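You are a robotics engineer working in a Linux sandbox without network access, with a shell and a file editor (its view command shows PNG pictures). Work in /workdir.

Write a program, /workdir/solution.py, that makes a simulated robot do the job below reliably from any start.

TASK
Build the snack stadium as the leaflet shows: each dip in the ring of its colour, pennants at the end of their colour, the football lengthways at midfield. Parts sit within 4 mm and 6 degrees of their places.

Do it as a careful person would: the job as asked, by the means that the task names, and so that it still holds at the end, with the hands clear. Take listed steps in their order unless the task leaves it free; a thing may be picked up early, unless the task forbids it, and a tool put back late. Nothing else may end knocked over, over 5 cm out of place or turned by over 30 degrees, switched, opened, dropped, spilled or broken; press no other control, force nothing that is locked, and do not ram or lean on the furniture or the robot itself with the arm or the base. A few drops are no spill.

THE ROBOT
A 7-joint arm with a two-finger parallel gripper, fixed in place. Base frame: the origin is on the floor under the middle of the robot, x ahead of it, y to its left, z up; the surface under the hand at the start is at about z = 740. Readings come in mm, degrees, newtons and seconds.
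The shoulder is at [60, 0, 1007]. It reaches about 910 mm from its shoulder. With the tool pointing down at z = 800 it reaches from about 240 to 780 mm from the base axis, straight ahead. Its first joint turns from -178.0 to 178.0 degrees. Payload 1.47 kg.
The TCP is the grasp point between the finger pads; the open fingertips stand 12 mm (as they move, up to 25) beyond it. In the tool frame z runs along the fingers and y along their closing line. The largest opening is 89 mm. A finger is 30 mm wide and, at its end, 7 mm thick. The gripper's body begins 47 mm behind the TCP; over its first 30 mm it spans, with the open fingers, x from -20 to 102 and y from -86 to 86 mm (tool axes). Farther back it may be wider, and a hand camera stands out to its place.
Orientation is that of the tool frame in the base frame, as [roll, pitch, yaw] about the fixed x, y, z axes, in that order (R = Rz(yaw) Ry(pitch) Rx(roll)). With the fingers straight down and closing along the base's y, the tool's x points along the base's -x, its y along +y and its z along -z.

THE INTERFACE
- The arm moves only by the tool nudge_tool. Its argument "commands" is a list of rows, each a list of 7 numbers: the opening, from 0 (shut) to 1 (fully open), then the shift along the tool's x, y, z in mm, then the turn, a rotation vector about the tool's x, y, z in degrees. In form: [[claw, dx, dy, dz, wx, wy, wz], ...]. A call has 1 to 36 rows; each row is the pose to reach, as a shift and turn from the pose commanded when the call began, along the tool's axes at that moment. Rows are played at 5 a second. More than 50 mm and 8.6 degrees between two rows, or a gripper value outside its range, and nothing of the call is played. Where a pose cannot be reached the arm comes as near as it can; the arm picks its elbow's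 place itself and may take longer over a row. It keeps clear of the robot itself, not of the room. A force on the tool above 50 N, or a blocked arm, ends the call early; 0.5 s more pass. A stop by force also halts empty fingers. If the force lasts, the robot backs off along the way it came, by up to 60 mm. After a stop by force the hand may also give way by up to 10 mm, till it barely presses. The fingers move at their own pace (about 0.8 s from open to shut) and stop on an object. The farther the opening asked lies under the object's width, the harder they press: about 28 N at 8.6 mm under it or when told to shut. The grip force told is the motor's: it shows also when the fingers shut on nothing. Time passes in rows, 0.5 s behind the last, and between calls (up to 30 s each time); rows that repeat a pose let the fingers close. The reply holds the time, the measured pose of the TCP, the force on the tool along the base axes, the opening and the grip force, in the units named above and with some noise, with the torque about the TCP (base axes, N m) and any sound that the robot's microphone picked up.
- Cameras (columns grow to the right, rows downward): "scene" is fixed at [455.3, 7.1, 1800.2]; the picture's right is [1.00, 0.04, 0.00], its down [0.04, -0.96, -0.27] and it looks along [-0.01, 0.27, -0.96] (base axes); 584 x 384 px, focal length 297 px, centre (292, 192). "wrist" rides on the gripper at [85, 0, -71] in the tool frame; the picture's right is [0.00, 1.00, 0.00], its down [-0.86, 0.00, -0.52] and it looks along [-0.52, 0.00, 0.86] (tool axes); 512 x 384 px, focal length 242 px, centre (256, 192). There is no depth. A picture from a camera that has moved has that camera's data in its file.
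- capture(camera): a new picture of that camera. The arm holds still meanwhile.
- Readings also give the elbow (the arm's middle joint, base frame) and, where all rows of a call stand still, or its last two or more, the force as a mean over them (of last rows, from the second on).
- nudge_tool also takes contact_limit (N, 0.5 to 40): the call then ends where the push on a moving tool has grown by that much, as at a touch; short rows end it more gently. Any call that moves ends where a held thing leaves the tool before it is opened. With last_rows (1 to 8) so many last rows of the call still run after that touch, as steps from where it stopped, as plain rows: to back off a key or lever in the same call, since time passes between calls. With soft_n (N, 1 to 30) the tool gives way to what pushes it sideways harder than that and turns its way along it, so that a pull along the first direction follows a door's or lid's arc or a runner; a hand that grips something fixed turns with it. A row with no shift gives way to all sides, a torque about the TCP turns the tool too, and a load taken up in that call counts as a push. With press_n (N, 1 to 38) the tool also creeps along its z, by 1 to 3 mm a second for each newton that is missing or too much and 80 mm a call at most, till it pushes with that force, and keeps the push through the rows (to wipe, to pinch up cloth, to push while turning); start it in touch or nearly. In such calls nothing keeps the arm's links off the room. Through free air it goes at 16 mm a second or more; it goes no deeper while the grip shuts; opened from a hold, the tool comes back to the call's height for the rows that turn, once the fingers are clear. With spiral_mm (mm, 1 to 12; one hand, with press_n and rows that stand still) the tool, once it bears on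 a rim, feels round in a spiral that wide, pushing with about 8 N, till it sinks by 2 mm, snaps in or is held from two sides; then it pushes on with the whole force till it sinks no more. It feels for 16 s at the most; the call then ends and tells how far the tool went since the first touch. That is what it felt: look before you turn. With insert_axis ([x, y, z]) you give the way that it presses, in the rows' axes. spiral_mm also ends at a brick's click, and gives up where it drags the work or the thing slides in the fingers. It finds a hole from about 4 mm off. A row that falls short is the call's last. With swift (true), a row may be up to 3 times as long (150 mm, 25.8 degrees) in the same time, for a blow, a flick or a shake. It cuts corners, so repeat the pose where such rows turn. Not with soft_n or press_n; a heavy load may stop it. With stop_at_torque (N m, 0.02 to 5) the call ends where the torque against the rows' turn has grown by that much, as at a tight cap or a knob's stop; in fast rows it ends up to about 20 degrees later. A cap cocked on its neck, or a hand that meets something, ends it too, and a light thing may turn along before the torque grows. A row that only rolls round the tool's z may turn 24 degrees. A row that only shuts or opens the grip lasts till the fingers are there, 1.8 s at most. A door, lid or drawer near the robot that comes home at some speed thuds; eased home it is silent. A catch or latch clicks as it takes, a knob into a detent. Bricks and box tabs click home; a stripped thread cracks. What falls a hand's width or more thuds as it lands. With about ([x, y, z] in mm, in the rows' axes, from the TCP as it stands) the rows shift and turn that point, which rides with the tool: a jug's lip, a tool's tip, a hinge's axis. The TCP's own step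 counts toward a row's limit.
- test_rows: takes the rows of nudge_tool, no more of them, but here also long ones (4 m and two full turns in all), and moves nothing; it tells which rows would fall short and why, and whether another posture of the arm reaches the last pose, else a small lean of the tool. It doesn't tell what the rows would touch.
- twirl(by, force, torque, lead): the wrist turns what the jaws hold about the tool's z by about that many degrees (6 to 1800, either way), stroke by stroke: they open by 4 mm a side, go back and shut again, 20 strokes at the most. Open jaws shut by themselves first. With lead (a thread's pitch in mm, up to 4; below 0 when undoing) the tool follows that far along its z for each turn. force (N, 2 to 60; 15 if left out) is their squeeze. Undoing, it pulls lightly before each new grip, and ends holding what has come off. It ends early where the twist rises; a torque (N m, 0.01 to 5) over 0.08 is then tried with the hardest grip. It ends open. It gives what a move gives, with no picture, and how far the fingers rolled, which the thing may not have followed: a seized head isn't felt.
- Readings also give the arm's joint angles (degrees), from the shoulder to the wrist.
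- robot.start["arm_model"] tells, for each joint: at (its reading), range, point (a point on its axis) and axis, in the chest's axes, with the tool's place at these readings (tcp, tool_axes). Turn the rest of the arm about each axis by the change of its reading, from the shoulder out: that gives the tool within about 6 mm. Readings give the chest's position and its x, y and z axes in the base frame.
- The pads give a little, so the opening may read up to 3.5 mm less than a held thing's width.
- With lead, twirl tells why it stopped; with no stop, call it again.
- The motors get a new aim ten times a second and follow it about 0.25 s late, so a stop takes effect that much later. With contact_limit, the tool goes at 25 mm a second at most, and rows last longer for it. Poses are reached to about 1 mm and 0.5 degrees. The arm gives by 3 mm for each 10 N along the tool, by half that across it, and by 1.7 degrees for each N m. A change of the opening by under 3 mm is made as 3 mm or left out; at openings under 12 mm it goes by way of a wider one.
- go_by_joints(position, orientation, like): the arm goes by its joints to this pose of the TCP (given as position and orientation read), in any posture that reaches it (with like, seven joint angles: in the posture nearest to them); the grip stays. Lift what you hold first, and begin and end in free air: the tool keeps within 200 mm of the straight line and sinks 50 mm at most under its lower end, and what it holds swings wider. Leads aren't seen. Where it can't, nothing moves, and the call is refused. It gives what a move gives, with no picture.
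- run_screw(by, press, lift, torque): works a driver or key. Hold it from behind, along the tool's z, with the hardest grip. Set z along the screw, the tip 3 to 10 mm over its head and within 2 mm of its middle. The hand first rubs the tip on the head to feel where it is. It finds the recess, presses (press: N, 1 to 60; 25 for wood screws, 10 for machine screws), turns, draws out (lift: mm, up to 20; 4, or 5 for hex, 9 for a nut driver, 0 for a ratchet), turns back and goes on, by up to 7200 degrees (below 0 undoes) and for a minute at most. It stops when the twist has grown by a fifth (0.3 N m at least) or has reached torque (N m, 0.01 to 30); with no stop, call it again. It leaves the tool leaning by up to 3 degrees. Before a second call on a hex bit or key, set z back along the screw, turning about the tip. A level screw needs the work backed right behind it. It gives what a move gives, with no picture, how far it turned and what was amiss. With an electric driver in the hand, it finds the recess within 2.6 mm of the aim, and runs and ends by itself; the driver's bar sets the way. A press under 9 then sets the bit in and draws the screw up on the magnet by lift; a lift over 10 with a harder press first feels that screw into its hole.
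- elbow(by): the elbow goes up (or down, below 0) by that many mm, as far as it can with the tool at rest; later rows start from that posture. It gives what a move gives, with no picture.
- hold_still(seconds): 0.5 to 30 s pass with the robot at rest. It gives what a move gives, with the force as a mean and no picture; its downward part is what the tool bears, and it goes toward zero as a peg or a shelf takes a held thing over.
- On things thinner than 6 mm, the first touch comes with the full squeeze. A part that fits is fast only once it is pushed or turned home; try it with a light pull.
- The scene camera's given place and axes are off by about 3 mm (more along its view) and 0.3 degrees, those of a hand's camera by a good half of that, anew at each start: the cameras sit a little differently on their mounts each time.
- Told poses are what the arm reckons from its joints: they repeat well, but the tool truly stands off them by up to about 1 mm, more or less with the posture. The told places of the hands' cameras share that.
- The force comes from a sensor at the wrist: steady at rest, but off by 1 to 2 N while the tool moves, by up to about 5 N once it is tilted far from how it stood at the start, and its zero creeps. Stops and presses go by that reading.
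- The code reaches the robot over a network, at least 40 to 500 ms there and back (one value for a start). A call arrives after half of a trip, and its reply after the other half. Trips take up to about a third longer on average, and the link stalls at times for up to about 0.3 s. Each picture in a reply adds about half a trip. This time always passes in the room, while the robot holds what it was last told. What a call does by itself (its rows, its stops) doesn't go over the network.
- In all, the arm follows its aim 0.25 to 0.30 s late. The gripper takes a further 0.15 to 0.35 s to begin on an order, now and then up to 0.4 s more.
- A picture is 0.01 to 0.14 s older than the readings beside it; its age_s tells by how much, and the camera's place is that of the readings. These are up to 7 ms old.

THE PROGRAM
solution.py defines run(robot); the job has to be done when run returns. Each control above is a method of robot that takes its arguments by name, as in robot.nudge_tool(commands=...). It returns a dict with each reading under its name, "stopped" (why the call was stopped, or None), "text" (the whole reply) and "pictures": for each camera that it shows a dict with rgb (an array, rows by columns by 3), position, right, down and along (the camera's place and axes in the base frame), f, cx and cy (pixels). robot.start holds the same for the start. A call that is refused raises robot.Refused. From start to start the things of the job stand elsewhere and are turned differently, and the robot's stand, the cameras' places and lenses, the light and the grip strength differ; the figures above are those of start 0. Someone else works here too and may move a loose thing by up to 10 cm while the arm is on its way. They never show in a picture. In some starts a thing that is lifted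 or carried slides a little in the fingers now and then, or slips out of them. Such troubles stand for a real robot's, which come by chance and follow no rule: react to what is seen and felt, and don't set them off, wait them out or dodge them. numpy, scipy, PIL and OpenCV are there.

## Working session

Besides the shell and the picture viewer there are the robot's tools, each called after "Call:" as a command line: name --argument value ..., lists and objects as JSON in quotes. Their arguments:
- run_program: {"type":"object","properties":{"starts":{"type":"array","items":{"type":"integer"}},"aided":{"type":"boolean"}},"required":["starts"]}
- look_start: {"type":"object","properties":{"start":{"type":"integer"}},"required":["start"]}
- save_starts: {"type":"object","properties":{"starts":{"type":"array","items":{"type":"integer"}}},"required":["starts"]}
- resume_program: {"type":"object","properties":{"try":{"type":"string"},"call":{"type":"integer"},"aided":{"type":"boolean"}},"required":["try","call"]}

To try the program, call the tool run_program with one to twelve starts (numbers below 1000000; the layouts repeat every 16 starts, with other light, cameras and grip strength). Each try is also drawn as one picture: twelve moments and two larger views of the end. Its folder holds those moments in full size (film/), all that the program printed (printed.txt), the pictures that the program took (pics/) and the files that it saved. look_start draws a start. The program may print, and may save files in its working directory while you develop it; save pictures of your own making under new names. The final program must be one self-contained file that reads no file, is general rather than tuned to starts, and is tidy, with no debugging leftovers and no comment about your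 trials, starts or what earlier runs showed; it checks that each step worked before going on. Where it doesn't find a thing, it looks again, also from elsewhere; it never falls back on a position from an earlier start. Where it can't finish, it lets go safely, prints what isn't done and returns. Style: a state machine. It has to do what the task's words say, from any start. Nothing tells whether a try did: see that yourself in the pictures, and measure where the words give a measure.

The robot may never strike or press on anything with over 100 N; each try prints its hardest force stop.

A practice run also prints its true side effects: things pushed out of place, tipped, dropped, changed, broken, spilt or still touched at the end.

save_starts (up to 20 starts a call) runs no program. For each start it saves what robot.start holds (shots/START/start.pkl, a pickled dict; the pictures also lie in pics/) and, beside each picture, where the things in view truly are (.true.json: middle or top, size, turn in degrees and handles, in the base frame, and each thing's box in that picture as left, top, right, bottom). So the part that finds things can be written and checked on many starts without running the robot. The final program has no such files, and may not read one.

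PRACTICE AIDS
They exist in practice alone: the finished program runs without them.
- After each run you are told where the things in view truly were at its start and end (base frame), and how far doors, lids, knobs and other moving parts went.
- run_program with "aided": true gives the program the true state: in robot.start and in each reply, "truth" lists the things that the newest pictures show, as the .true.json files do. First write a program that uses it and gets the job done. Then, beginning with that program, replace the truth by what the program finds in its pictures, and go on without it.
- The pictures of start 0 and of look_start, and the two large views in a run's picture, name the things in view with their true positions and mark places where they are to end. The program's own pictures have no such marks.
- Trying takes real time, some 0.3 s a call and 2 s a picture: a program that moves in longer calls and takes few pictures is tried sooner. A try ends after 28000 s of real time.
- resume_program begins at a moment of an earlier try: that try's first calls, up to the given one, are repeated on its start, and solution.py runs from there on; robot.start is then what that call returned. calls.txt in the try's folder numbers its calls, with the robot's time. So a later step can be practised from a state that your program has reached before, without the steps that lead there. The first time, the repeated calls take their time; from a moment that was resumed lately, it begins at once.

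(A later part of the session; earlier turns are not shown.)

```bash
cd /workdir; cat src/f_arm.py src/g_plan.py
```

```text
# ---------------------------------------------------------------- the arm

FULL_OPENING = 89.0
WRIST_BEHIND, WRIST_ASIDE, ARM_LENGTH = 247.0, 76.0, 648.0


class Interrupted(Exception):
    """A move ended before its goal."""


def eased(curve, mm, degrees):
    """Poses along curve(0..1) that start and end gently and lie no farther apart than this."""
    probes = [curve(s) for s in np.linspace(0, 1, 17)]
    steps = np.array([gap(a, b) for a, b in zip(probes, probes[1:])]) / (mm, degrees)
    way = np.r_[0, np.cumsum(steps.max(1) + 1e-6)]
    t = np.linspace(0, 1, int(np.ceil(1.5 * way[-1])) + 1)[1:]
    return [curve(s) for s in np.interp(way[-1] * (t - np.sin(2 * np.pi * t) / (4 * np.pi)), way, np.linspace(0, 1, 17))]


def straight(start, goal, mm=30, degrees=6):
    step = untwist(inv(start) @ goal)
    return eased(lambda s: start @ twist(s * step), mm, degrees)


class Arm:
    def __init__(self, robot):
        self.robot = robot
        self.read(robot.start)
        self.aim, self.claw = self.at, self.opening
        self.shoulder = robot.start["chest position"] + np.array(robot.start["arm_model"]["point"][1]) @ np.array(robot.start["chest axes"])
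        self.told_mount = inv(self.at) @ Picture(robot.start["pictures"]["wrist"]).camera
        self.mount = np.eye(4)

    def read(self, reply):
        self.at = pose(reply["position"], Rotation.from_euler("xyz", reply["orientation"], degrees=True).as_matrix())
        self.opening, self.stopped = reply["opening"], reply["stopped"]
        self.force, self.torque = np.array(reply["ft_force"]), np.array(reply["ft_torque"])

    def rows(self, poses):
        """The poses as rows from the aim; their rotation vectors run on smoothly past a half turn."""
        steps = [np.zeros(6)]
        for T in poses:
            step = untwist(inv(self.aim) @ T)
            other = np.r_[step[:3], step[3:] - 360 * unit(step[3:])]
            steps.append(min(step, other, key=lambda option: norm(option - steps[-1])))
        return [[float(np.clip(self.claw / FULL_OPENING, 0, 1)), *step.tolist()] for step in steps[1:]]

    def play(self, poses, touch=None):
        """Run through the poses. Returns whether a push of touch newtons ended the move."""
        limits = {} if touch is None else {"contact_limit": touch}
        while poses:
            count = next((i for i, T in enumerate(poses[:36]) if i and gap(self.aim, T)[1] > 165), 36)
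            part, poses = poses[:count], poses[count:]
            self.read(self.robot.nudge_tool(commands=self.rows(part), **limits))
            if touch and "as much as was asked" in (self.stopped or ""):
                way = [a @ twist(s * untwist(inv(a) @ b)) for a, b in zip([self.aim] + part, part) for s in np.linspace(0, 1, 16)]
                self.aim = min(way, key=lambda T: np.hypot(*gap(T, self.at)))
                return True
            distance, angle = gap(self.at, part[-1])
            if self.stopped or distance > 8 or angle > 3:
                self.aim = self.at
                raise Interrupted(self.stopped or "the arm fell short")
            self.aim = part[-1]
        return False

    def press(self, newtons, seconds, **manner):
        """Creep straight down till the push is this strong."""
        rows = self.rows([self.aim] * int(min(5 * seconds, 36)))
        self.read(self.robot.nudge_tool(commands=rows, press_n=newtons, insert_axis=(-self.aim[2, :3]).tolist(), **manner))
        self.aim = self.at

    def settle(self, poses):
        """Run through the poses in free air and come to rest; the reading then trims the reckoned aim."""
        self.play(poses + poses[-1:] * 3)
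        error = untwist(inv(self.aim) @ self.at)
        self.aim = self.aim @ twist(error * (1.0 if norm(error[:3]) > 1.5 else 0.4))

    def rest(self):
        self.play([self.aim] * 3)

    def set_jaws(self, opening):
        self.claw = opening
        self.play([self.aim] * 4)

    def look(self):
        shot = self.robot.capture(camera="wrist")["pictures"]["wrist"]
        return Picture(shot, self.mount, Picture(shot).camera @ inv(self.told_mount), self.opening)

    def polar(self, T):
        """Azimuth, radius and height about the shoulder, spin from the outward direction, and the hand's lean."""
        hand, offset = T @ FLIP, T[:3, 3] - self.shoulder
        lean = swing(hand[2, :3], UP)
        spin = wrap(bearing((hand @ inv(lean))[:3, 0]) - bearing(offset))
        return np.r_[bearing(offset), norm(offset[:2]), T[2, 3], spin, untwist(lean)[3:5]]

    def unpolar(self, q):
        return flat(*self.shoulder[:2], q[2], q[0]) @ flat(q[1], 0, 0, q[3]) @ twist(np.r_[0, 0, 0, q[4:], 0]) @ FLIP

    def slack(self, T):
        """How much reach is to spare at this pose."""
        d = apply(inv(T), self.shoulder) + (0, 0, WRIST_BEHIND)
        return ARM_LENGTH - np.hypot(d[2], norm(d[:2]) - WRIST_ASIDE)

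    def route(self, start, goal, terrain, points, lowest):
        """Up, round the shoulder and down, so that the points (tool frame) pass over everything."""
        a, b = self.polar(start), self.polar(goal)
        s = np.linspace(0, 1, 41)
        needs = []
        for q in a + np.outer(s, b - a):
            placed = apply(self.unpolar(q), points)
            needs.append(q[2] + max(0, terrain.rise(placed)[-1] + 8, lowest - placed[:, 2].min()))
        needs = np.maximum(needs, np.maximum(np.r_[needs[1:], 0], np.r_[0, needs[:-1]]))
        heights = np.minimum(np.maximum.accumulate(needs), np.maximum.accumulate(needs[::-1])[::-1])

        def over(t):
            q = a + t * (b - a)
            q[2] = np.interp(t, s, heights)
            return self.unpolar(q)

        return straight(start, over(0)) + eased(over, 42, 7.5) + straight(over(1), goal)

    def reaches(self, poses):
        """Whether the robot says that it can follow these poses."""
        chosen = [poses[round(i)] for i in np.linspace(0, len(poses) - 1, min(36, len(poses)))]
        try:
            return not self.robot.test_rows(commands=self.rows(chosen)).get("would fall short")
        except self.robot.Refused:
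            return False
# ---------------------------------------------------------------- choosing a grip

@dataclass
class Stance:
    """How the hand stands to a thing: which of the thing's like sides it faces, its lean, and its opening."""
    cost: float
    turned: np.ndarray
    lean: np.ndarray
    opening: float


@dataclass
class Plan:
    cost: float
    thing: Thing
    slot: Slot
    grip: Grip
    pick: Stance
    place: Stance


def crowding(terrain, tool, grip, opening):
    """The cost of having the hand here, both open and shut; infinite where it would touch something."""
    rise = np.max([terrain.rise(apply(tool, hand_shape(round(w)).skin)) for w in (opening, grip.width)], 0)
    return np.inf if rise[0] > 0 else 4.0 * (rise[1] > 0) + 1.0 * (rise[2] > 0)


def stances(arm, terrain, at, kind, grip, leans=(0,)):
    """The two best ways to have this grip on a thing of this kind at this pose."""
    options = []
    for turned in kind.turns:
        for angle in leans:
            lean = about(PADS, turn("x", angle))
            tool = at @ turned @ grip.tool @ lean
            slack = min(arm.slack(tool), arm.slack(shift(0, 0, 130) @ tool))
            if slack < 8:
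                continue
            _, radius, _, spin, *_ = arm.polar(tool)
            if abs(spin) < 170:
                cost = 0.6 * abs(angle) + 0.08 * max(0, 35 - slack) + 0.004 * abs(spin)
                cost += 0.08 * max(0, abs(spin) - np.interp(radius, [200, 320], [40, 125]))
                openings = [min(grip.width + room + 0.6 * abs(angle), FULL_OPENING) for room in (20, 14, 9)]
                options.append(min((Stance(cost + 0.8 * i + crowding(terrain, tool, grip, opening), turned, lean, opening)
                                    for i, opening in enumerate(openings)), key=lambda stance: stance.cost))
            break
    return sorted((stance for stance in options if stance.cost < np.inf), key=lambda stance: stance.cost)[:2]


def plans(arm, world, things, slots):
    """Ways to take one of the things to one of the slots, the best first."""
    found = []
    for thing in things:
        terrain = world.terrain(thing)
        for grip in thing.kind.grips:
            picks = stances(arm, terrain, thing.at, thing.kind, grip, (0, 4, -4, 8, -8, 12, -12, 16, -16))
            for slot in slots if picks else ():
                if slot.kind is thing.kind:
                    places = stances(arm, terrain, world.board.at @ slot.seat, thing.kind, grip)
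                    found += [Plan(grip.cost + pick.cost + place.cost + 3 * slot.attempts, thing, slot, grip, pick, place)
                              for pick in picks for place in places]
    return sorted(found, key=lambda plan: plan.cost)
```

```bash
cd /workdir; cat src/h_job.py
```

```text
# ---------------------------------------------------------------- the job

OVER_ALL = 128.0
MOST_ATTEMPTS = 6
MOST_MISHAPS = 20


class State(Enum):
    SURVEY = auto()
    CALIBRATE = auto()
    LOCATE = auto()
    CHOOSE = auto()
    SEARCH = auto()
    APPROACH = auto()
    GRASP = auto()
    CARRY = auto()
    ALIGN = auto()
    INSERT = auto()
    RELEASE = auto()
    VERIFY = auto()
    RECOVER = auto()
    PUT_BACK = auto()
    INSPECT = auto()
    FINISH = auto()
    END = auto()


def raised(T, mm):
    return shift(0, 0, mm) @ T


class Job:
    def __init__(self, robot):
        self.arm = Arm(robot)
        self.slots = leaflet_steps()
        scene = Picture(robot.start["pictures"]["scene"])
        middle = scene.eye + scene.camera[:3, 2] * (NOMINAL_TABLE - scene.eye[2]) / scene.camera[2, 2]
        self.world = World(self.slots, middle)
        self.plan = self.held = self.source = None
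        self.surveys = self.searches = self.inspections = self.mishaps = self.tries = 0
        self.calibrated, self.pictures = False, []

    def work(self, state=State.SURVEY):
        while state is not State.END:
            try:
                state = getattr(self, state.name.lower())()
            except (Interrupted, self.arm.robot.Refused) as reason:
                print("Interrupted in {}: {}".format(state.name, reason))
                self.mishaps += 1
                state = State.RECOVER if self.mishaps < MOST_MISHAPS + 5 else State.END
        self.report()

    # ---- helpers

    def open_slots(self):
        return [slot for slot in self.slots if not any(thing.slot is slot for thing in self.world.things)]

    def bulk(self):
        """Points on the hand and on what it holds, in the tool frame."""
        points = hand_shape(round(max(self.arm.claw, self.arm.opening))).skin
        return points if self.held is None else np.r_[points, apply(self.held, self.plan.thing.shape.skin)]

    def terrain(self):
        return self.world.terrain(*([] if self.held is None else [self.plan.thing]))

    def above(self, T, terrain):
        """The pose, raised till hand and load are over everything."""
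        points = apply(T, self.bulk())
        return raised(T, max(0, terrain.rise(points)[-1] + 8, self.world.table + OVER_ALL - points[:, 2].min()))

    def travel(self, goal, over=OVER_ALL):
        terrain = self.terrain()
        self.arm.settle(self.arm.route(self.arm.aim, self.above(goal, terrain), terrain, self.bulk(), self.world.table + over))

    def lower(self, goal, touch=5):
        """Go straight to the goal where nothing should be in the way."""
        if self.arm.play(straight(self.arm.aim, goal, 12), touch):
            raise Interrupted("something is in the way")
        self.arm.settle([goal])

    def view(self, point, spin, tilt, distance):
        """A tool pose from which the wrist camera sees the point clear of the fingers."""
        heading = bearing(point - self.arm.shoulder) + spin
        tool = flat(*point, heading) @ FLIP @ turn("y", tilt)
        return tool @ shift(*-self.arm.told_mount[:3, 3] - distance * unit(np.array([-0.4, 0, 0.92])))

    def look_around(self, point, spins, distance):
        pictures = []
        tilt = np.interp(norm((point - self.arm.shoulder)[:2]), [250, 500, 800], [0, 25, 38])
        for spin in sorted(spins, reverse=bool(self.arm.polar(self.arm.aim)[3] > 0)):
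            self.travel(self.view(point, spin, tilt, distance))
            pictures.append(self.arm.look())
        return pictures

    def watch(self, picture, point):
        """Check the board and the loose things around the point; what is gone becomes lost."""
        for thing in self.world.things:
            wanted = thing.at is not None and thing.base is None and thing.kind is not LEAFLET
            if wanted and not (self.held is not None and thing is self.plan.thing):
                near = norm(apply(thing.at, thing.shape.corners)[:, :2] - point[:2], axis=1).min() < 170
                if near and self.world.confirm(thing, [picture]) is False:
                    thing.lose()

    def pick_pose(self):
        plan = self.plan
        return plan.thing.at @ plan.pick.turned @ plan.grip.tool @ plan.pick.lean

    def built_in(self, kind, point):
        """The part of this kind that sits nearest to the point."""
        placed = [thing for thing in self.world.things if thing.kind is kind and thing.slot]
        return min(placed, key=lambda thing: norm(thing.at[:2, 3] - point[:2]))

    def bearers(self):
        """The parts that are to take the held one."""
        kind, seat = self.plan.slot.kind, self.world.board.at @ self.plan.slot.seat
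        if kind in WALLS:
            return [self.built_in(TOWER, apply(seat, (x, 0, 0))) for x in (-130, 130)]
        if kind is SCOREBOARD:
            return [self.built_in(LONG_WALL, seat[:3, 3])]
        return [self.built_in(TOWER, seat[:3, 3])] if kind in PENNANTS.values() else []

    def target(self):
        """Where the held part is to end, going by where its bearers really stand."""
        kind, seat = self.plan.slot.kind, self.world.board.at @ self.plan.slot.seat
        bearers = [inv(seat) @ thing.at for thing in self.bearers()]
        if kind in WALLS:
            a, b = (min(apply(T, circle(11, TOWER_HEIGHT, n=4)), key=lambda p: abs(p[0])) for T in bearers)
            seat = seat @ flat(*(a + b)[:2] / 2, 0, bearing(b - a))
        elif kind is SCOREBOARD:
            seat = seat @ shift(0, apply(bearers[0], (0, 0, WALL_HEIGHT))[1], 0)
        elif bearers:
            seat = seat @ shift(*apply(bearers[0], (0, 0, TOWER_HEIGHT))[:2], 0)
        return seat @ self.plan.place.turned

    def place_pose(self, height=0.0):
        return raised(self.target(), height) @ inv(self.held)

    def misplacement(self, thing, slot):
        """How far (mm, degrees) the thing's middle is from where it should be."""
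        seat, middle = self.world.board.at @ slot.seat, thing.shape.middle
        turns = thing.kind.turns if thing.kind.period else [turn("z", bearing((inv(seat) @ thing.at)[:3, 0]))]
        return min((gap(seat @ turned @ middle, thing.at @ middle) for turned in turns), key=lambda errors: errors[1])

    def check_grip(self):
        if abs(self.arm.opening - self.plan.grip.width) > 3:
            raise Interrupted("the {} is not in the hand".format(self.plan.thing.kind.name))

    def measure_held(self, picture):
        """Take the part's place in the hand from the picture where it has slid since it was gripped."""
        kind, tool = self.plan.thing.kind, picture.tool
        expected, spread = tool @ self.held, (3, 0.2, 3, kind.wobble[0], 3, kind.wobble[1])
        found = fit(kind.shape, expected, [picture], spread, frame=tool, reaches=(3, 2, 1.5, 1.5))
        if found.support < 0.6:
            start = seek(kind.shape, expected, [picture], tool @ scatter(x=6, z=12, pitch=10) @ inv(tool))
            other = fit(kind.shape, start, [picture], spread, frame=tool, reaches=(3, 2, 1.5, 1.5))
            found = other if other.support > found.support + 0.1 else found
        distance, angle = gap(expected @ kind.shape.middle, found.at @ kind.shape.middle)
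        if found.support > 0.3 and (distance > 2 or angle > 2):
            self.held = inv(tool) @ found.at
        self.plan.thing.put(tool @ self.held)

    # ---- states

    def survey(self):
        """Look the whole table over, from other places each time, for whatever is lost."""
        arm, world = self.arm, self.world
        self.surveys += 1
        offset = (0, 9, -9)[self.surveys % 3 - 1]
        side = np.sign(arm.polar(arm.aim)[0] - bearing(world.middle - arm.shoulder))
        stations = [(450, 33, 415, a) for a in (40, 13, -13, -40)] + [(640, 33, 415, a) for a in (-46, -23)]
        stations += [(805, 62, 525, -12), (640, 33, 415, 0), (805, 62, 525, 12), (640, 33, 415, 23), (640, 33, 415, 46)]
        arm.set_jaws(FULL_OPENING)
        self.pictures = []
        for radius, tilt, distance, azimuth in stations:
            spot = flat(*arm.shoulder[:2], world.table, bearing(world.middle - arm.shoulder) + side * azimuth + offset)
            self.travel(self.view(apply(spot, (radius, 0, 0)), 0, tilt, distance), over=275)
            self.pictures.append(arm.look())
        if self.calibrated:
            return State.LOCATE
        world.find([thing for thing in world.lost() if thing.kind in (BOARD, LEAFLET)], self.pictures, world.middle, 600)
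        if world.board.at is not None:
            return State.CALIBRATE
        return State.SURVEY if self.surveys < 4 else State.FINISH

    def calibrate(self):
        """Learn the wrist camera's true mount and the table's plane from views of the board."""
        arm, world = self.arm, self.world
        pictures, fits = [], []
        for spin, tilt, distance in ((-130, 0, 255), (-45, 22, 225), (45, 0, 255), (130, 22, 225), (0, 10, 225)):
            self.travel(self.view(apply(world.board.at, (0, 0, DECK)), spin, tilt, distance))
            pictures.append(arm.look())
            fits.append(world.measure(world.board, world.board.at, pictures[-1:], (5, 5, 5, 1, 1, 2))[0])
            if fits[-1].support < 0.5:
                world.board.lose()
                return State.SURVEY if self.surveys < 4 else State.FINISH
        arm.mount, world.ground = calibrate(pictures, fits)
        world.board.put(world.ground)
        self.pictures += pictures
        for picture in self.pictures:
            picture.camera = picture.camera @ arm.mount
        self.calibrated = True
        return State.LOCATE

    def locate(self):
        """Find in the survey's pictures whatever is lost."""
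        world = self.world
        for thing in world.things:
            if thing.at is not None and thing.base is None and world.confirm(thing, self.pictures) is False:
                thing.lose()
        world.find(world.lost(), self.pictures, world.middle, 600)
        if world.lost() and self.surveys < 2 or world.board.at is None and self.surveys < 4:
            return State.SURVEY
        return State.FINISH if world.board.at is None else State.CHOOSE

    def search(self):
        """Look for each lost thing around where it was, and then everywhere."""
        world = self.world
        self.searches += 1
        for thing in world.lost():
            if thing.at is None and thing.last_seen is not None:
                point = np.r_[thing.last_seen[:2, 3], world.table]
                self.arm.set_jaws(FULL_OPENING)
                pictures = self.look_around(point, (-50, 0, 50), 330)
                world.find(world.lost(), pictures, point, 150 + norm(thing.shape.corners, axis=1).max())
        if any(thing.last_seen is not None for thing in world.lost()):
            for thing in world.lost():
                thing.last_seen = None
            return State.SURVEY
        return State.CHOOSE

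    def choose(self):
        """Take the next open seat of the leaflet's first unfinished step, and a part and grip for it."""
        arm, world = self.arm, self.world
        if self.mishaps >= MOST_MISHAPS:
            return State.FINISH
        if any(thing.last_seen is not None for thing in world.lost()):
            return State.SEARCH if self.searches < 20 else State.FINISH
        waiting = self.open_slots()
        if not waiting:
            return State.INSPECT
        slots = [slot for slot in waiting if slot.step == waiting[0].step and slot.attempts < MOST_ATTEMPTS]
        things = [thing for thing in world.things
                  if thing.at is not None and thing.slot is None and any(slot.kind is thing.kind for slot in slots)]
        for self.plan in plans(arm, world, things, slots)[:25]:
            terrain, hand = world.terrain(self.plan.thing), hand_shape(round(self.plan.pick.opening)).skin
            pick, place = self.pick_pose(), self.target() @ self.plan.grip.tool
            lowest = world.table + OVER_ALL
            if arm.reaches(arm.route(arm.aim, pick, terrain, hand, lowest) + arm.route(pick, place, terrain, hand, lowest)):
                return State.APPROACH
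        return State.FINISH

    def approach(self):
        """Come down around the part in stages, and look at each whether all is still as it was."""
        arm, world, plan = self.arm, self.world, self.plan
        arm.claw = plan.pick.opening
        self.travel(self.pick_pose())
        top = apply(plan.thing.at, plan.thing.shape.corners)[:, 2].max()
        low = top + 15 - apply(self.pick_pose(), self.bulk())[:, 2].min()
        for height in (low, 0, None):
            picture = arm.look()
            self.watch(picture, plan.thing.at[:3, 3])
            if any(thing.last_seen is not None for thing in world.lost()):
                return State.CHOOSE
            if height is not None:
                if crowding(world.terrain(plan.thing), self.pick_pose(), plan.grip, plan.pick.opening) == np.inf:
                    plan.slot.attempts += 0.5
                    return State.CHOOSE
                self.lower(raised(self.pick_pose(), height))
        distance, angle = gap(arm.at, self.pick_pose())
        if distance > 4 or angle > 5:
            plan.slot.attempts += 0.5
            return State.CHOOSE
        return State.GRASP

    def grasp(self):
        arm, plan = self.arm, self.plan
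        plan.slot.attempts += 1
        self.source = plan.thing.at @ plan.pick.turned
        self.held = inv(plan.grip.tool)
        offset = apply(inv(arm.at), apply(self.source, plan.grip.tool[:3, 3]))
        self.held = shift(offset[0], 0, offset[2]) @ self.held
        arm.set_jaws(max(0, plan.grip.width - plan.thing.kind.squeeze))
        self.check_grip()
        self.tries = 0
        offset = (inv(self.target()) @ self.source)[:3, 3]
        if norm(offset[:2]) < 3 and offset[2] < plan.thing.kind.entry - 3:
            return State.INSERT
        if arm.play(straight(arm.aim, raised(arm.aim, 30), 10), touch=5):
            return State.PUT_BACK
        self.check_grip()
        return State.CARRY

    def carry(self):
        self.travel(self.place_pose())
        self.check_grip()
        return State.ALIGN

    def align(self):
        """Measure part and seat in one picture, first from high up and then from just over the seat."""
        arm, world, kind = self.arm, self.world, self.plan.thing.kind
        for height in (kind.entry + 12, None):
            picture = arm.look()
            self.measure_held(picture)
            if world.confirm(world.board, [picture]) is False:
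                return State.PUT_BACK
            for thing in self.bearers():
                world.confirm(thing, [picture])
            if height is not None:
                self.lower(self.place_pose(height))
                self.check_grip()
        return State.INSERT

    def wiggle(self, start, goal, sway, rows, touch):
        """Go from start to goal while sway(phase) moves the tool to and fro. Returns whether a push ended it."""
        step = untwist(inv(start) @ goal)
        return self.arm.play([sway(np.pi * k / 3) @ start @ twist(step * k / rows) for k in range(1, rows)] + [goal], touch)

    def start_wall(self):
        """Feed the end under the camera into its slot first, then tip the other end down into its own."""
        arm, kind = self.arm, self.plan.thing.kind
        half, hand = kind.shape.corners[:, 0].max(), inv(self.held)
        pitch = np.degrees(9 / (2 * half))

        def wall(height, along=0.0, tip=0.0):
            return self.target() @ shift(along, 0, kind.entry + height) @ about((half, 0, 0), turn("y", tip)) @ hand

        def sideways(phase):
            return shift(*1.0 * np.sin(phase) * self.target()[:3, 1])

        def yawing(phase):
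            return about(apply(self.target(), (half, 0, 0)), turn("z", np.degrees(1.4 * np.sin(phase) / (2 * half))))

        arm.settle(straight(arm.aim, wall(3, -0.7, pitch), 5))
        if self.wiggle(wall(2, -0.7, pitch), wall(-5, -0.7, pitch), sideways, 18, 8):
            return False
        return not self.wiggle(wall(-5, 0.4, pitch), wall(-5, 0.4), yawing, 30, 8)

    def height_over(self, seat):
        return (inv(seat) @ self.arm.at @ self.held)[2, 3]

    def press_home(self, seat, entry):
        """Press the part down with a yielding hand; where it stands on a rim, feel round for the hole."""
        for newtons in (8, 12, 20):
            self.arm.press(newtons, 1.5 + self.height_over(seat) / 14, soft_n=1)
            self.check_grip()
            if self.height_over(seat) > entry - 4:
                self.arm.press(10, 2, spiral_mm=4)
                self.check_grip()
            if self.height_over(seat) < 1.5:
                break

    def insert(self):
        """Put the part into its seat; where it won't go in, lift it and aim anew."""
        arm, kind, seat = self.arm, self.plan.thing.kind, self.target()
        self.tries += 1
        if kind.entry < 10:
            arm.play(straight(arm.aim, self.place_pose(-2), 6), kind.press)
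            arm.rest()
            self.check_grip()
        else:
            if self.height_over(seat) > kind.entry and kind in WALLS:
                self.start_wall()
            elif self.height_over(seat) > kind.entry:
                arm.settle(straight(arm.aim, self.place_pose(kind.entry + 3), 5))
            self.press_home(seat, kind.entry)
        if self.height_over(seat) < max(2.5, kind.entry - 6):
            return State.RELEASE
        if arm.play(straight(arm.aim, self.place_pose(kind.entry + 15), 8), touch=5 + arm.force[2].clip(0)):
            return State.RELEASE
        return State.ALIGN if self.tries < 3 else State.PUT_BACK

    def let_go(self, opening):
        """Open the hand and draw it up clear of the part."""
        arm, thing = self.arm, self.plan.thing
        thing.put(arm.at @ self.held)
        self.held = None
        arm.set_jaws(opening)
        top = apply(thing.at, thing.shape.corners)[:, 2].max()
        arm.settle(straight(arm.aim, raised(arm.aim, top + 30 - apply(arm.aim, self.bulk())[:, 2].min()), 15))

    def release(self):
        self.let_go(self.plan.place.opening)
        return State.VERIFY

    def verify(self):
        world, thing, slot = self.world, self.plan.thing, self.plan.slot
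        picture = self.arm.look()
        world.confirm(world.board, [picture])
        found, _ = world.measure(thing, self.target(), [picture], (2, 2, 0.5, 0.3, 0.3, 3))
        if found.support < 0.35:
            thing.lose()
            return State.CHOOSE
        thing.put(found.at, world.board)
        distance, angle = self.misplacement(thing, slot)
        if distance < 2.8 and angle < 4:
            thing.slot = slot
        return State.CHOOSE

    def put_back(self):
        """Return the held part to where it was taken from."""
        arm = self.arm
        self.travel(self.source @ inv(self.held))
        self.measure_held(arm.look())
        arm.settle(straight(arm.aim, raised(self.source, 40) @ inv(self.held), 15))
        arm.play(straight(arm.aim, raised(self.source, -3) @ inv(self.held), 8), 4)
        if self.height_over(self.source) > 5:
            self.press_home(self.source, self.height_over(self.source))
        self.let_go(self.plan.pick.opening)
        return State.CHOOSE

    def recover(self):
        """Back away upward, and carry on with the part if it is still in the hand."""
        arm = self.arm
        arm.rest()
        if self.held is not None and abs(arm.opening - self.plan.grip.width) > 3:
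            self.plan.thing.put(arm.at @ self.held)
            self.plan.thing.lose()
            self.held = None
            arm.set_jaws(self.plan.pick.opening)
        arm.settle(straight(arm.aim, self.above(arm.aim, self.terrain()), 15))
        if self.held is None:
            return State.CHOOSE
        self.tries += 1
        return State.CARRY if self.tries < 3 and self.mishaps < MOST_MISHAPS else State.PUT_BACK

    def inspect(self):
        """Look the finished stadium over from all sides; a part that is out of place is done again."""
        world = self.world
        self.inspections += 1
        self.arm.set_jaws(FULL_OPENING)
        pictures = self.look_around(apply(world.board.at, (0, 0, DECK)), (-110, -35, 35, 110), 330)
        for picture in pictures:
            world.anchor(picture)
        for thing in world.things:
            if thing.slot:
                found, _ = world.measure(thing, thing.at, pictures, (2, 2, 1, 0.3, 0.3, 3))
                thing.put(found.at, world.board)
                distance, angle = self.misplacement(thing, thing.slot)
                if found.count > 40 and found.support < 0.25:
                    thing.lose()
                elif distance > 3.5 or angle > 5:
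                    thing.slot = None
        return State.CHOOSE if self.open_slots() and self.inspections < 3 else State.FINISH

    def finish(self):
        self.arm.settle(straight(self.arm.aim, self.above(self.arm.aim, self.terrain())))
        return State.END

    def report(self):
        for slot in self.open_slots():
            print("Not done:", slot)
        if not self.open_slots():
            print("The snack stadium is built.")


def run(robot):
    Job(robot).work()
```

```bash
cd /workdir; cat dev/harness.py dev/resume.py dev/lib.py dev/build.py dev/dl.sh tmp/stop2.py tmp/loc.py tmp/v.py; ls; ls runs 2>/dev/null | tail -30; df -h . | tail -1
```

```text
# ---- development harness
import pickle as _pk, time as _tm, traceback as _tb
np.set_printoptions(precision=2, suppress=True, linewidth=200)
_LOG=[]; _ST={'state':'','job':None,'t':0}; _out=open('debug.txt','w')
def _p(*a): print('%6.1f'%_ST['t'],*a,file=_out,flush=True)
class _R:
    def __init__(s,r): s.r=r; s.start=r.start; s.Refused=r.Refused; s.n=0
    def __getattr__(s,name):
        def call(**kw):
            a=getattr(s.r,name)(**kw); s.n+=1; _ST['t']=a.get('time',_ST['t']); j=_ST['job']
            if name=='capture':
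                c=a['pictures'][kw['camera']]
                _LOG.append(dict(kind='pic',n=s.n,t=_ST['t'],state=_ST['state'],shot=dict(c,rgb=cv2.imencode('.png',c['rgb'])[1]),truth=a.get('truth'),opening=j.arm.opening,mount=j.arm.mount,told=j.arm.told_mount,held=j.held,table=j.world.table,
                    cur=j.world.things.index(j.plan.thing) if j.plan else None,things=[(t.kind.name,t.at,t.slot is not None) for t in j.world.things]))
                _p('   pic',len(_LOG)-1,'call',s.n)
            elif name=='test_rows':
                if a.get('would fall short'): _p('   test:',a['text'][:200])
            elif name=='nudge_tool':
                extra=[l for l in a['text'].split('\n') if l.split(':')[0] not in('time','position','orientation','ft_force','ft_torque','opening','grasp_force','joint angles','elbow','chest position','chest axes','mean force',"joints allow a turn about the tool's z of")]
                if _ST['state'] in('insert','grasp','release','put_back') or extra:
                    e=''
                    if j.held is not None and _ST['state']=='insert':
                        T=pose(a['position'],Rotation.from_euler('xyz',a['orientation'],degrees=True).as_matrix()); e=untwist(inv(j.target())@T@j.held)
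                        e=str(e)+' F%s M%s'%(j.target()[:3,:3].T@a['ft_force'],j.target()[:3,:3].T@a['ft_torque'])
                    else: e='z%.1f F%s M%s'%(a['position'][2],a['ft_force'],a['ft_torque'])
                    _p('   c%d'%s.n,len(kw['commands']),''.join(k[:2]+str(round(v,1)) for k,v in kw.items() if k not in('commands','insert_axis')),e,'w%.1f g%.0f'%(a['opening'],a['grasp_force']),' | '.join(extra).replace('the force on the tool changed by as much as was asked; the commanded pose now lies on the row\'s line, as far along as the tool got','TOUCH')[:250])
            return a
        return call
import copy as _cp, os as _os
_SN={}
def _snap(j,name):
    W=j.world; pl=j.plan; ix=W.things.index
    if j.arm.robot.n not in _SN or name not in('finish',): _SN[j.arm.robot.n]=dict(state=name,aim=j.arm.aim,claw=j.arm.claw,mount=j.arm.mount,told=j.arm.told_mount,shoulder=j.arm.shoulder,ground=W.ground,middle=W.middle,
      things=[(None if t.base is None else ix(t.base),t.local,t.last_seen,None if t.slot is None else j.slots.index(t.slot)) for t in W.things],
      plan=None if pl is None else (ix(pl.thing),j.slots.index(pl.slot),(pl.grip.tool,pl.grip.width,pl.grip.cost),vars(pl.pick),vars(pl.place)),held=j.held,source=j.source,calibrated=j.calibrated)
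def _restore(robot,d):
    st=dict(robot.start); st.update(d['start']); robot=_R(robot); robot.start=dict(d['start'],**{k:v for k,v in robot.start.items() if k not in('pictures','arm_model')}); robot.n=d['n']
    j=Job(robot); W=j.world; j.arm.aim,j.arm.claw,j.arm.mount,j.arm.told_mount,j.arm.shoulder=d['aim'],d['claw'],d['mount'],d['told'],d['shoulder']; W.ground,W.middle=d['ground'],d['middle']
    for t,(b,l,s,k) in zip(W.things,d['things']): t.base,t.local,t.last_seen,t.slot=None if b is None else W.things[b],l,s,None if k is None else j.slots[k]
    if d['plan']: a,b,g,p,q=d['plan']; j.plan=Plan(0,W.things[a],j.slots[b],Grip(*g),Stance(**p),Stance(**q))
    j.held,j.source,j.calibrated,j.surveys=d['held'],d['source'],d['calibrated'],1; _ST['job']=j
    return j
_STOP=lambda j,name: False
def _wrap(name):
    f=getattr(Job,name)
    def g(self):
        _snap(self,name)
        if _STOP(self,name): return State.END
        _ST['state']=name; _ST['job']=self; t0=_tm.process_time(); _p(name.upper(),'call',self.arm.robot.n); r=f(self); pl=self.plan
        if name=='choose' and r is State.APPROACH:
            _p('  ',pl.slot,'cost %.1f grip %.1f pick %.1f place %.1f open %d/%d'%(pl.cost,pl.grip.cost,pl.pick.cost,pl.place.cost,pl.pick.opening,pl.place.opening),'at',pl.grip.tool[:3,3],'pick',self.arm.polar(self.pick_pose()).round(),'place',self.arm.polar(self.target()@pl.grip.tool).round(),'cpu %.1f'%(_tm.process_time()-t0))
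        if name in('survey','search','locate'): _p('   lost',[t.kind.name for t in self.world.lost()],'cpu %.1f'%(_tm.process_time()-t0))
        if name=='calibrate': _p('   mount',untwist(self.arm.mount),'table',self.world.table)
        if name=='verify' and pl.thing.at is not None: _p('   placed',pl.thing.kind.name,untwist(inv(self.world.board.at@pl.slot.seat@pl.place.turned)@pl.thing.at),'OK' if pl.thing.slot else 'BAD')
        if name=='inspect':
            for t in self.world.things:
                if t.slot: _p('   final',t.kind.name,np.round(self.misplacement(t,t.slot),1))
        return r
    setattr(Job,name,g)
for _s in State:
    if _s is not State.END: _wrap(_s.name.lower())
_measure=World.measure
def _m(self,thing,start,*a,**k):
    f,p=_measure(self,thing,start,*a,**k); j=_ST['job']
    if _ST['state'] not in('survey','locate') and (f.count>=25 and f.support<.45 or _ST['state'] in('verify','align','inspect','search') or j.plan and thing is j.plan.thing): _p('     fit',thing.kind.name,'s%.2f p%.2f n%d'%(f.support,p,f.count),untwist(inv(start)@f.at))
    return f,p
World.measure=_m
_mh=Job.measure_held
def _h(self,picture):
    k=self.plan.thing.kind; h=self.held; r=_mh(self,picture); f=fit(k.shape,picture.tool@h,[picture],(3,.2,3,k.wobble[0],3,k.wobble[1]),frame=picture.tool,reaches=(3,2,1.5,1.5)); _p('     held s%.2f n%d'%(f.support,f.count),untwist(inv(picture.tool)@f.at@inv(h)),'SLID %s'%untwist(self.held@inv(h)) if self.held is not h else ''); return r
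Job.measure_held=_h
_print=print
def print(*a,**k):
    if 'file' not in k: _p('!!',*a)
    _print(*a,**k)
def run(robot):
    try:
        if '_RESUME' in globals(): j=_restore(robot,_RESUME); _go(j,State[_RESUME['state'].upper()])
        else: Job(_R(robot)).work()
    except Exception: print(_tb.format_exc())
    finally: _pk.dump(_LOG,open('log.pkl','wb')); _pk.dump(_SN,open('snaps.pkl','wb'))
def _go(j,state): j.work(state)
"""usage: resume.py RUN CALL [extra.py]: builds solution.py that carries on from that snapshot"""
import sys,pickle,base64,zlib,re; sys.path.insert(0,'dev'); import build, numpy as np
run,n=sys.argv[1],int(sys.argv[2]); d=pickle.load(open(f'runs/{run}/snaps.pkl','rb'))[n]
s=pickle.load(open('shots/0/start.pkl','rb'))
s={k:v for k,v in s.items() if k!='truth'}
for c in s['pictures'].values(): c['rgb']=np.zeros_like(c['rgb'])
d['start']=s; d['n']=n
t=build.text()+'\n\n'+open('dev/harness.py').read()+'\nimport base64,zlib\n_RESUME=_pk.loads(zlib.decompress(base64.b64decode(%r)))\n'%base64.b64encode(zlib.compress(pickle.dumps(d)))
for f in sys.argv[3:]: t+='\n'+open(f).read()
open('solution.py','w').write(t); compile(t,'solution.py','exec'); print('resume',d['state'],n)
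import sys,pickle,time; sys.path.insert(0,'dev'); sys.path.insert(0,'tmp')
import build
open('tmp/sol.py','w').write(build.text())
from sol import *
from sv import RUN,load,sheet,crop
np.set_printoptions(precision=2,suppress=True,linewidth=170)
def pic(c,mount=np.eye(4),name=''):
    return Picture(c) if c['rgb'].shape[1]!=512 else Picture(c,mount,c['at'],c['opening'])
def draw(p,bodies,others=(),box=None,k=2,gain=1.3,pad=12,maxs=640):
    uvs=[visible_edges(s,T,p,[b for b in list(bodies)+list(others) if b[1] is not T])[1] for s,T in bodies]; uv=np.concatenate(uvs)
    if box=='auto' and len(uv):
        lo=np.maximum(uv.min(0)-pad,0).astype(int); hi=(uv.max(0)+pad).astype(int); k=min(8,maxs/(hi-lo).max())
    else: lo=np.array([0,0]); hi=np.array(p.image.shape[1::-1])
    im=np.clip(p.image[lo[1]:hi[1],lo[0]:hi[0],::-1]*gain,0,255).astype(np.uint8); im=cv2.resize(im,None,fx=k,fy=k,interpolation=cv2.INTER_CUBIC)
    for u in (uv-lo+.5)*k-.5: cv2.circle(im,tuple(np.round(u).astype(int)),1 if k>1.5 else 0,(255,0,255),-1)
    return im
def dims(make,par,free,views,reaches=(3,2,1.5,1.5,1.2),refit=None):
    """views: list of [pictures, T, others]; refit: spread for the pose of each view"""
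    par=dict(par)
    for reach in reaches:
        s=make(**par); S=[make(**dict(par,**{k:par[k]+1e-3})) for k in free]; H=np.eye(len(free))*.05; g=np.zeros(len(free)); res=[]
        for v in views:
            if len(v)==3: v.append(v[1])
            if refit is not None: v[1]=fit(s,v[1],v[0],refit,v[2],reaches=(reach,),prior=v[3]).at
            T=v[1]; JJ=[];RR=[];WW=[]
            for p in v[0]:
                pts,uv,n=visible_edges(s,T,p,v[2])
                if not len(pts): continue
                e=apply(inv(T),p.eye); P0=apply(T,s.outline(e)[0]); idx=norm(P0[None]-pts[:,None],axis=2).argmin(1)
                o,st=nearest_edges(p,uv,n,reach); cols=[]
                for q in S:
                    P1=apply(T,q.outline(e)[0]); j=idx if len(P1)==len(P0) else None
                    if j is None: raise Exception('count')
                    cols.append(((p.project(P1[j])-uv)*n).sum(1)*1e3)
                if refit is not None:
                    for i in range(6): cols.append(((p.project(apply(T@twist(np.eye(6)[i]*1e-3)@inv(T),pts))-uv)*n).sum(1)*1e3)
                JJ.append(np.array(cols).T); RR.append(o); WW.append(np.clip((st-2)/12,0,1)/(1+(o/(.4*reach))**2)**2); res+=list(o[st>8])
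            if not JJ: continue
            J,r,w=map(np.concatenate,(JJ,RR,WW)); h=J.T@(J*w[:,None]); b=J.T@(w*r); m=len(free)
            if refit is not None:
                K=inv(h[m:,m:]+np.diag(1/np.square(refit))); H+=h[:m,:m]-h[:m,m:]@K@h[m:,:m]; g+=b[:m]
            else: H+=h; g+=b
        d=np.linalg.solve(H,g)*1.3
        for k,x in zip(free,d): par[k]+=x
    print('med %.2f n %d'%(np.median(np.abs(res)),len(res)),' '.join('%s=%.2f(%.2f)'%(k,par[k],x) for k,x in zip(free,np.sqrt(np.diag(inv(H)))*.5)))
    return par
def log(run): return pickle.load(open(f'runs/{run}/log.pkl','rb'))
KINDS={k.name:k for k in [BOARD,LEAFLET,HOLDER,GOAL,FOOTBALL,TOWER,LONG_WALL,SHORT_WALL,SCOREBOARD,*DIPS.values(),*PENNANTS.values()]}
def lpic(e,mount=None):
    shot=dict(e['shot'],rgb=cv2.imdecode(e['shot']['rgb'],1))
    if shot['rgb'].shape[1]!=512: return Picture(shot)
    return Picture(shot,e['mount'] if mount is None else mount,Picture(shot).camera@inv(e['told']),e['opening'])
def lbodies(e): return [(KINDS[n].shape,T) for n,T,_ in e['things'] if T is not None]
class _FakeRobot:
    Refused=Exception
    def __init__(s): s.start=pickle.load(open('shots/0/start.pkl','rb'))
def snaps(run): return pickle.load(open(f'runs/{run}/snaps.pkl','rb'))
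def job(run,n):
    d=snaps(run)[n]; j=Job(_FakeRobot()); W=j.world
    j.arm.aim,j.arm.claw,j.arm.mount,j.arm.told_mount,j.arm.shoulder=d['aim'],d['claw'],d['mount'],d['told'],d['shoulder']; j.arm.at=j.arm.aim; W.ground,W.middle=d['ground'],d['middle']
    for t,(b,l,s,k) in zip(W.things,d['things']): t.base,t.local,t.last_seen,t.slot=None if b is None else W.things[b],l,s,None if k is None else j.slots[k]
    if d['plan']: a,b,g,p,q=d['plan']; j.plan=Plan(0,W.things[a],j.slots[b],Grip(*g),Stance(**p),Stance(**q))
    j.held,j.source=d['held'],d['source']; return j
import glob,sys
def text(upto='z'):
    fs=['src/_head.py']+sorted(f for f in glob.glob('src/[a-z]*.py') if f[4]<=upto)
    return '\n\n\n'.join(open(f).read().strip('\n') for f in fs)+'\n'
if __name__=='__main__':
    t=text()
    for extra in sys.argv[1:]: t+='\n\n'+open(extra).read()
    open('solution.py','w').write(t); compile(t,'solution.py','exec'); print(t.count('\n'),'lines')
#!/bin/bash
# usage: dl.sh run from_t to_t
sed -e 's/mean force: \[[^]]*\]\( | \)\?//' -e "s/joints allow a turn about the tool's z of: \[[^]]*\]\( | \)\?//" runs/$1/debug.txt | awk -v a=$2 -v b=$3 '$1>=a && $1<=b' | grep -Ev '^ *[0-9.]+ +c[0-9]+ [0-9]+ z[0-9.]+ F.* g[0-9]+ *$' | cut -c1-230
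_STOP=lambda j,name: _ST['t']>1700
import sys; sys.path.insert(0,'dev')
from lib import *
# offline: locate from a run's survey + calibration pictures
for run in sys.argv[1:]:
    L=log(run); sn=list(pickle.load(open(f'runs/{run}/snaps.pkl','rb')).values())[-1]
    i=max(k for k,e in enumerate(L) if e['state']=='calibrate'); P=[lpic(e,sn['mount']) for e in L[:i+1]]
    W=World(leaflet_steps(),sn['middle']); W.ground=sn['ground']; t0=time.time()
    W.find(W.lost(),P,W.middle,600); print(run,'cpu %.0f'%(time.time()-t0),'lost',[t.kind.name for t in W.lost()])
    truth={}
    for e in L[:i+1]:
        for t in e['truth'] or []: truth[(t['name'],round(t['centre'][0]/8),round(t['centre'][1]/8))]=t
    for t in W.things:
        if t.at is not None:
            c=min(truth.values(),key=lambda q:norm(q['centre'][:2]-t.at[:2,3])); f,p=W.measure(t,t.at,P)
            print('  %-16s'%t.kind.name,untwist(t.at)[[0,1,5]].round(),'s%.2f p%.2f'%(f.support,p),*((c['name'],(t.at[:2,3]-c['centre'][:2]).round(1),round(wrap((bearing(t.at[:3,0])-c['yaw'])*4)/4,1)) if norm(c['centre'][:2]-t.at[:2,3])<30 else ()))
import sys; sys.path.insert(0,'dev')
from lib import *
# usage: v.py run i j ... [raw]
run=sys.argv[1]; L=log(run); raw='raw' in sys.argv; ims=[]
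for a in sys.argv[2:]:
    if a=='raw': continue
    if '_' in a: run=a; L=log(run); continue
    e=L[int(a)]; p=lpic(e); b=[(KINDS[n].shape,p.tool@e['held'] if e['held'] is not None and k==e['cur'] else T) for k,(n,T,_) in enumerate(e['things']) if T is not None]
    im=draw(p,b,k=1.5) if not raw and b else cv2.resize(np.clip(p.image[...,::-1]*1.3,0,255).astype(np.uint8),None,fx=1.5,fy=1.5,interpolation=cv2.INTER_CUBIC)
    cv2.putText(im,a,(5,25),0,.8,(0,255,255),2); ims.append(cv2.resize(im,(768,576)))
while len(ims)%2 and len(ims)>1: ims.append(ims[0]*0)
cv2.imwrite('tmp/o.png',np.vstack([np.hstack(ims[i:i+2]) for i in range(0,len(ims),2)]))
dev
pics
runs
shots
solution.py
src
start0
tmp
008_start2
008_start3
008_start5
008_start6
008_start7
008_start8
008_start9
009_start13
009_start14
009_start15
010_start0
011_start0
012_start0
013_start0
014_start0
015_start0
015_start1
015_start2
015_start3
016_start0
017_start0
018_start0
019_start0
020_start0
021_start4
021_start5
021_start6
021_start7
021_start8
021_start9
/dev/vda        252G  2.6G   79G   4% /
```

```bash
cd /workdir; grep -n "left the tool" -B22 -A14 runs/021_start9/debug.txt | sed -e 's/mean force: \[[^]]*\]\( | \)\?//' | cut -c1-200; ls runs/021_start9; grep -n "left" runs/021_start9/calls.txt | cut -c1-400; tail -5 runs/021_start9/calls.txt | cut -c1-300
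```

```text
122- 269.9      fit green dip s0.07 p0.01 n194 [ 0.67 -1.25 -0.    0.01  0.    0.05]
123- 269.9 CHOOSE call 102
124- 269.9 SEARCH call 102
125- 276.5    pic 36 call 105
126- 281.2    pic 37 call 107
127- 285.9    pic 38 call 109
128- 285.9      fit green dip s0.82 p0.80 n551 [ 0.23  0.57 -0.22  0.   -0.01 -0.94]
129- 285.9      fit green dip s0.49 p0.64 n205 [-1.21 -0.94  0.04  0.01 -0.01  0.3 ]
130- 285.9    lost [] cpu 0.4
131- 285.9 CHOOSE call 109
132- 285.9    the green dip at (62, 74) on the board cost 1.7 grip 0.7 pick 0.0 place 1.0 open 70/70 at [ 0.  0. 39.] pick [-51. 369. 779.   5.  -0.   0.] place [ -6. 420. 791.   6.  -0.   0.] cpu 0.9
133- 285.9 APPROACH call 110
134- 292.9    pic 39 call 112
135- 292.9      fit green dip s0.75 p0.76 n192 [-0.13  0.25 -0.17 -0.01 -0.01 -0.26]
136- 299.4    pic 40 call 115
137- 299.4      fit green dip s0.74 p0.61 n194 [-0.29 -0.2   0.09 -0.    0.   -1.14]
138- 304.1    pic 41 call 118
139- 304.1      fit green dip s0.78 p0.46 n195 [ 0.    0.12  0.2   0.04  0.06 -0.49]
140- 304.1 GRASP call 118
141- 307.2    c119 4  z778.9 F[0.0, -0.1, 0.3] M[0.03, -0.01, -0.01] w49.6 g19 
142- 309.5    c120 5 co5 z808.9 F[-0.1, -0.2, -0.9] M[0.03, -0.01, 0.0] w49.6 g18 
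143- 309.5 CARRY call 120
144: 311.5    c121 21  z904.7 F[0.2, -0.2, 0.1] M[0.02, 0.03, 0.01] w44.5 g0 stopped in row 6: the held thing left the tool; the commanded pose is now the measured one
145: 311.5 !! Interrupted in CARRY: stopped in row 6: the held thing left the tool; the commanded pose is now the measured one
146- 311.5 RECOVER call 121
147- 317.2 CHOOSE call 124
148- 317.2 SEARCH call 124
149- 323.3    pic 42 call 127
150- 328.1    pic 43 call 129
151- 332.9    pic 44 call 131
152- 332.9    lost ['green dip'] cpu 0.2
153- 332.9 SURVEY call 131
154- 340.8    pic 45 call 134
155- 344.5    pic 46 call 136
156- 348.3    pic 47 call 138
157- 352.0    pic 48 call 140
158- 356.0    pic 49 call 142
159- 360.2    pic 50 call 144
calls.txt
debug.txt
film
film.png
log.pkl
pics
printed.txt
snaps.pkl
solution.py
151 376.1 s nudge_tool
152 376.6 s capture
153 380.4 s nudge_tool
154 380.8 s capture
155 389.4 s nudge_tool
```

```bash
cd /workdir; cat tmp/v2.py; python tmp/v.py 021_start8 1 2 5 6 7 9
```

```text
import sys; sys.path.insert(0,'dev')
from lib import *
# v2.py x0 y0 x1 y1 k run i j run i ...   (crops; '+' suffix draws overlay)
x0,y0,x1,y1,k=map(int,sys.argv[1:6]); ims=[]
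for a in sys.argv[6:]:
    if '_' in a: run=a; L=log(run); continue
    e=L[int(a.rstrip('+'))]; p=lpic(e); b=[(KINDS[n].shape,p.tool@e['held'] if e['held'] is not None and j==e['cur'] else T) for j,(n,T,_) in enumerate(e['things']) if T is not None]
    im=draw(p,b,k=k) if a.endswith('+') else cv2.resize(np.clip(p.image[...,::-1]*1.3,0,255).astype(np.uint8),None,fx=k,fy=k,interpolation=cv2.INTER_CUBIC)
    im=im[y0*k:y1*k,x0*k:x1*k].copy(); cv2.putText(im,a,(5,25),0,.8,(0,255,255),2); ims.append(im)
n=max(1,1600//ims[0].shape[1])
while len(ims)>n and len(ims)%n: ims.append(ims[0]*0)
cv2.imwrite('tmp/o.png',np.vstack([np.hstack(ims[i:i+n]) for i in range(0,len(ims),n)]))
```

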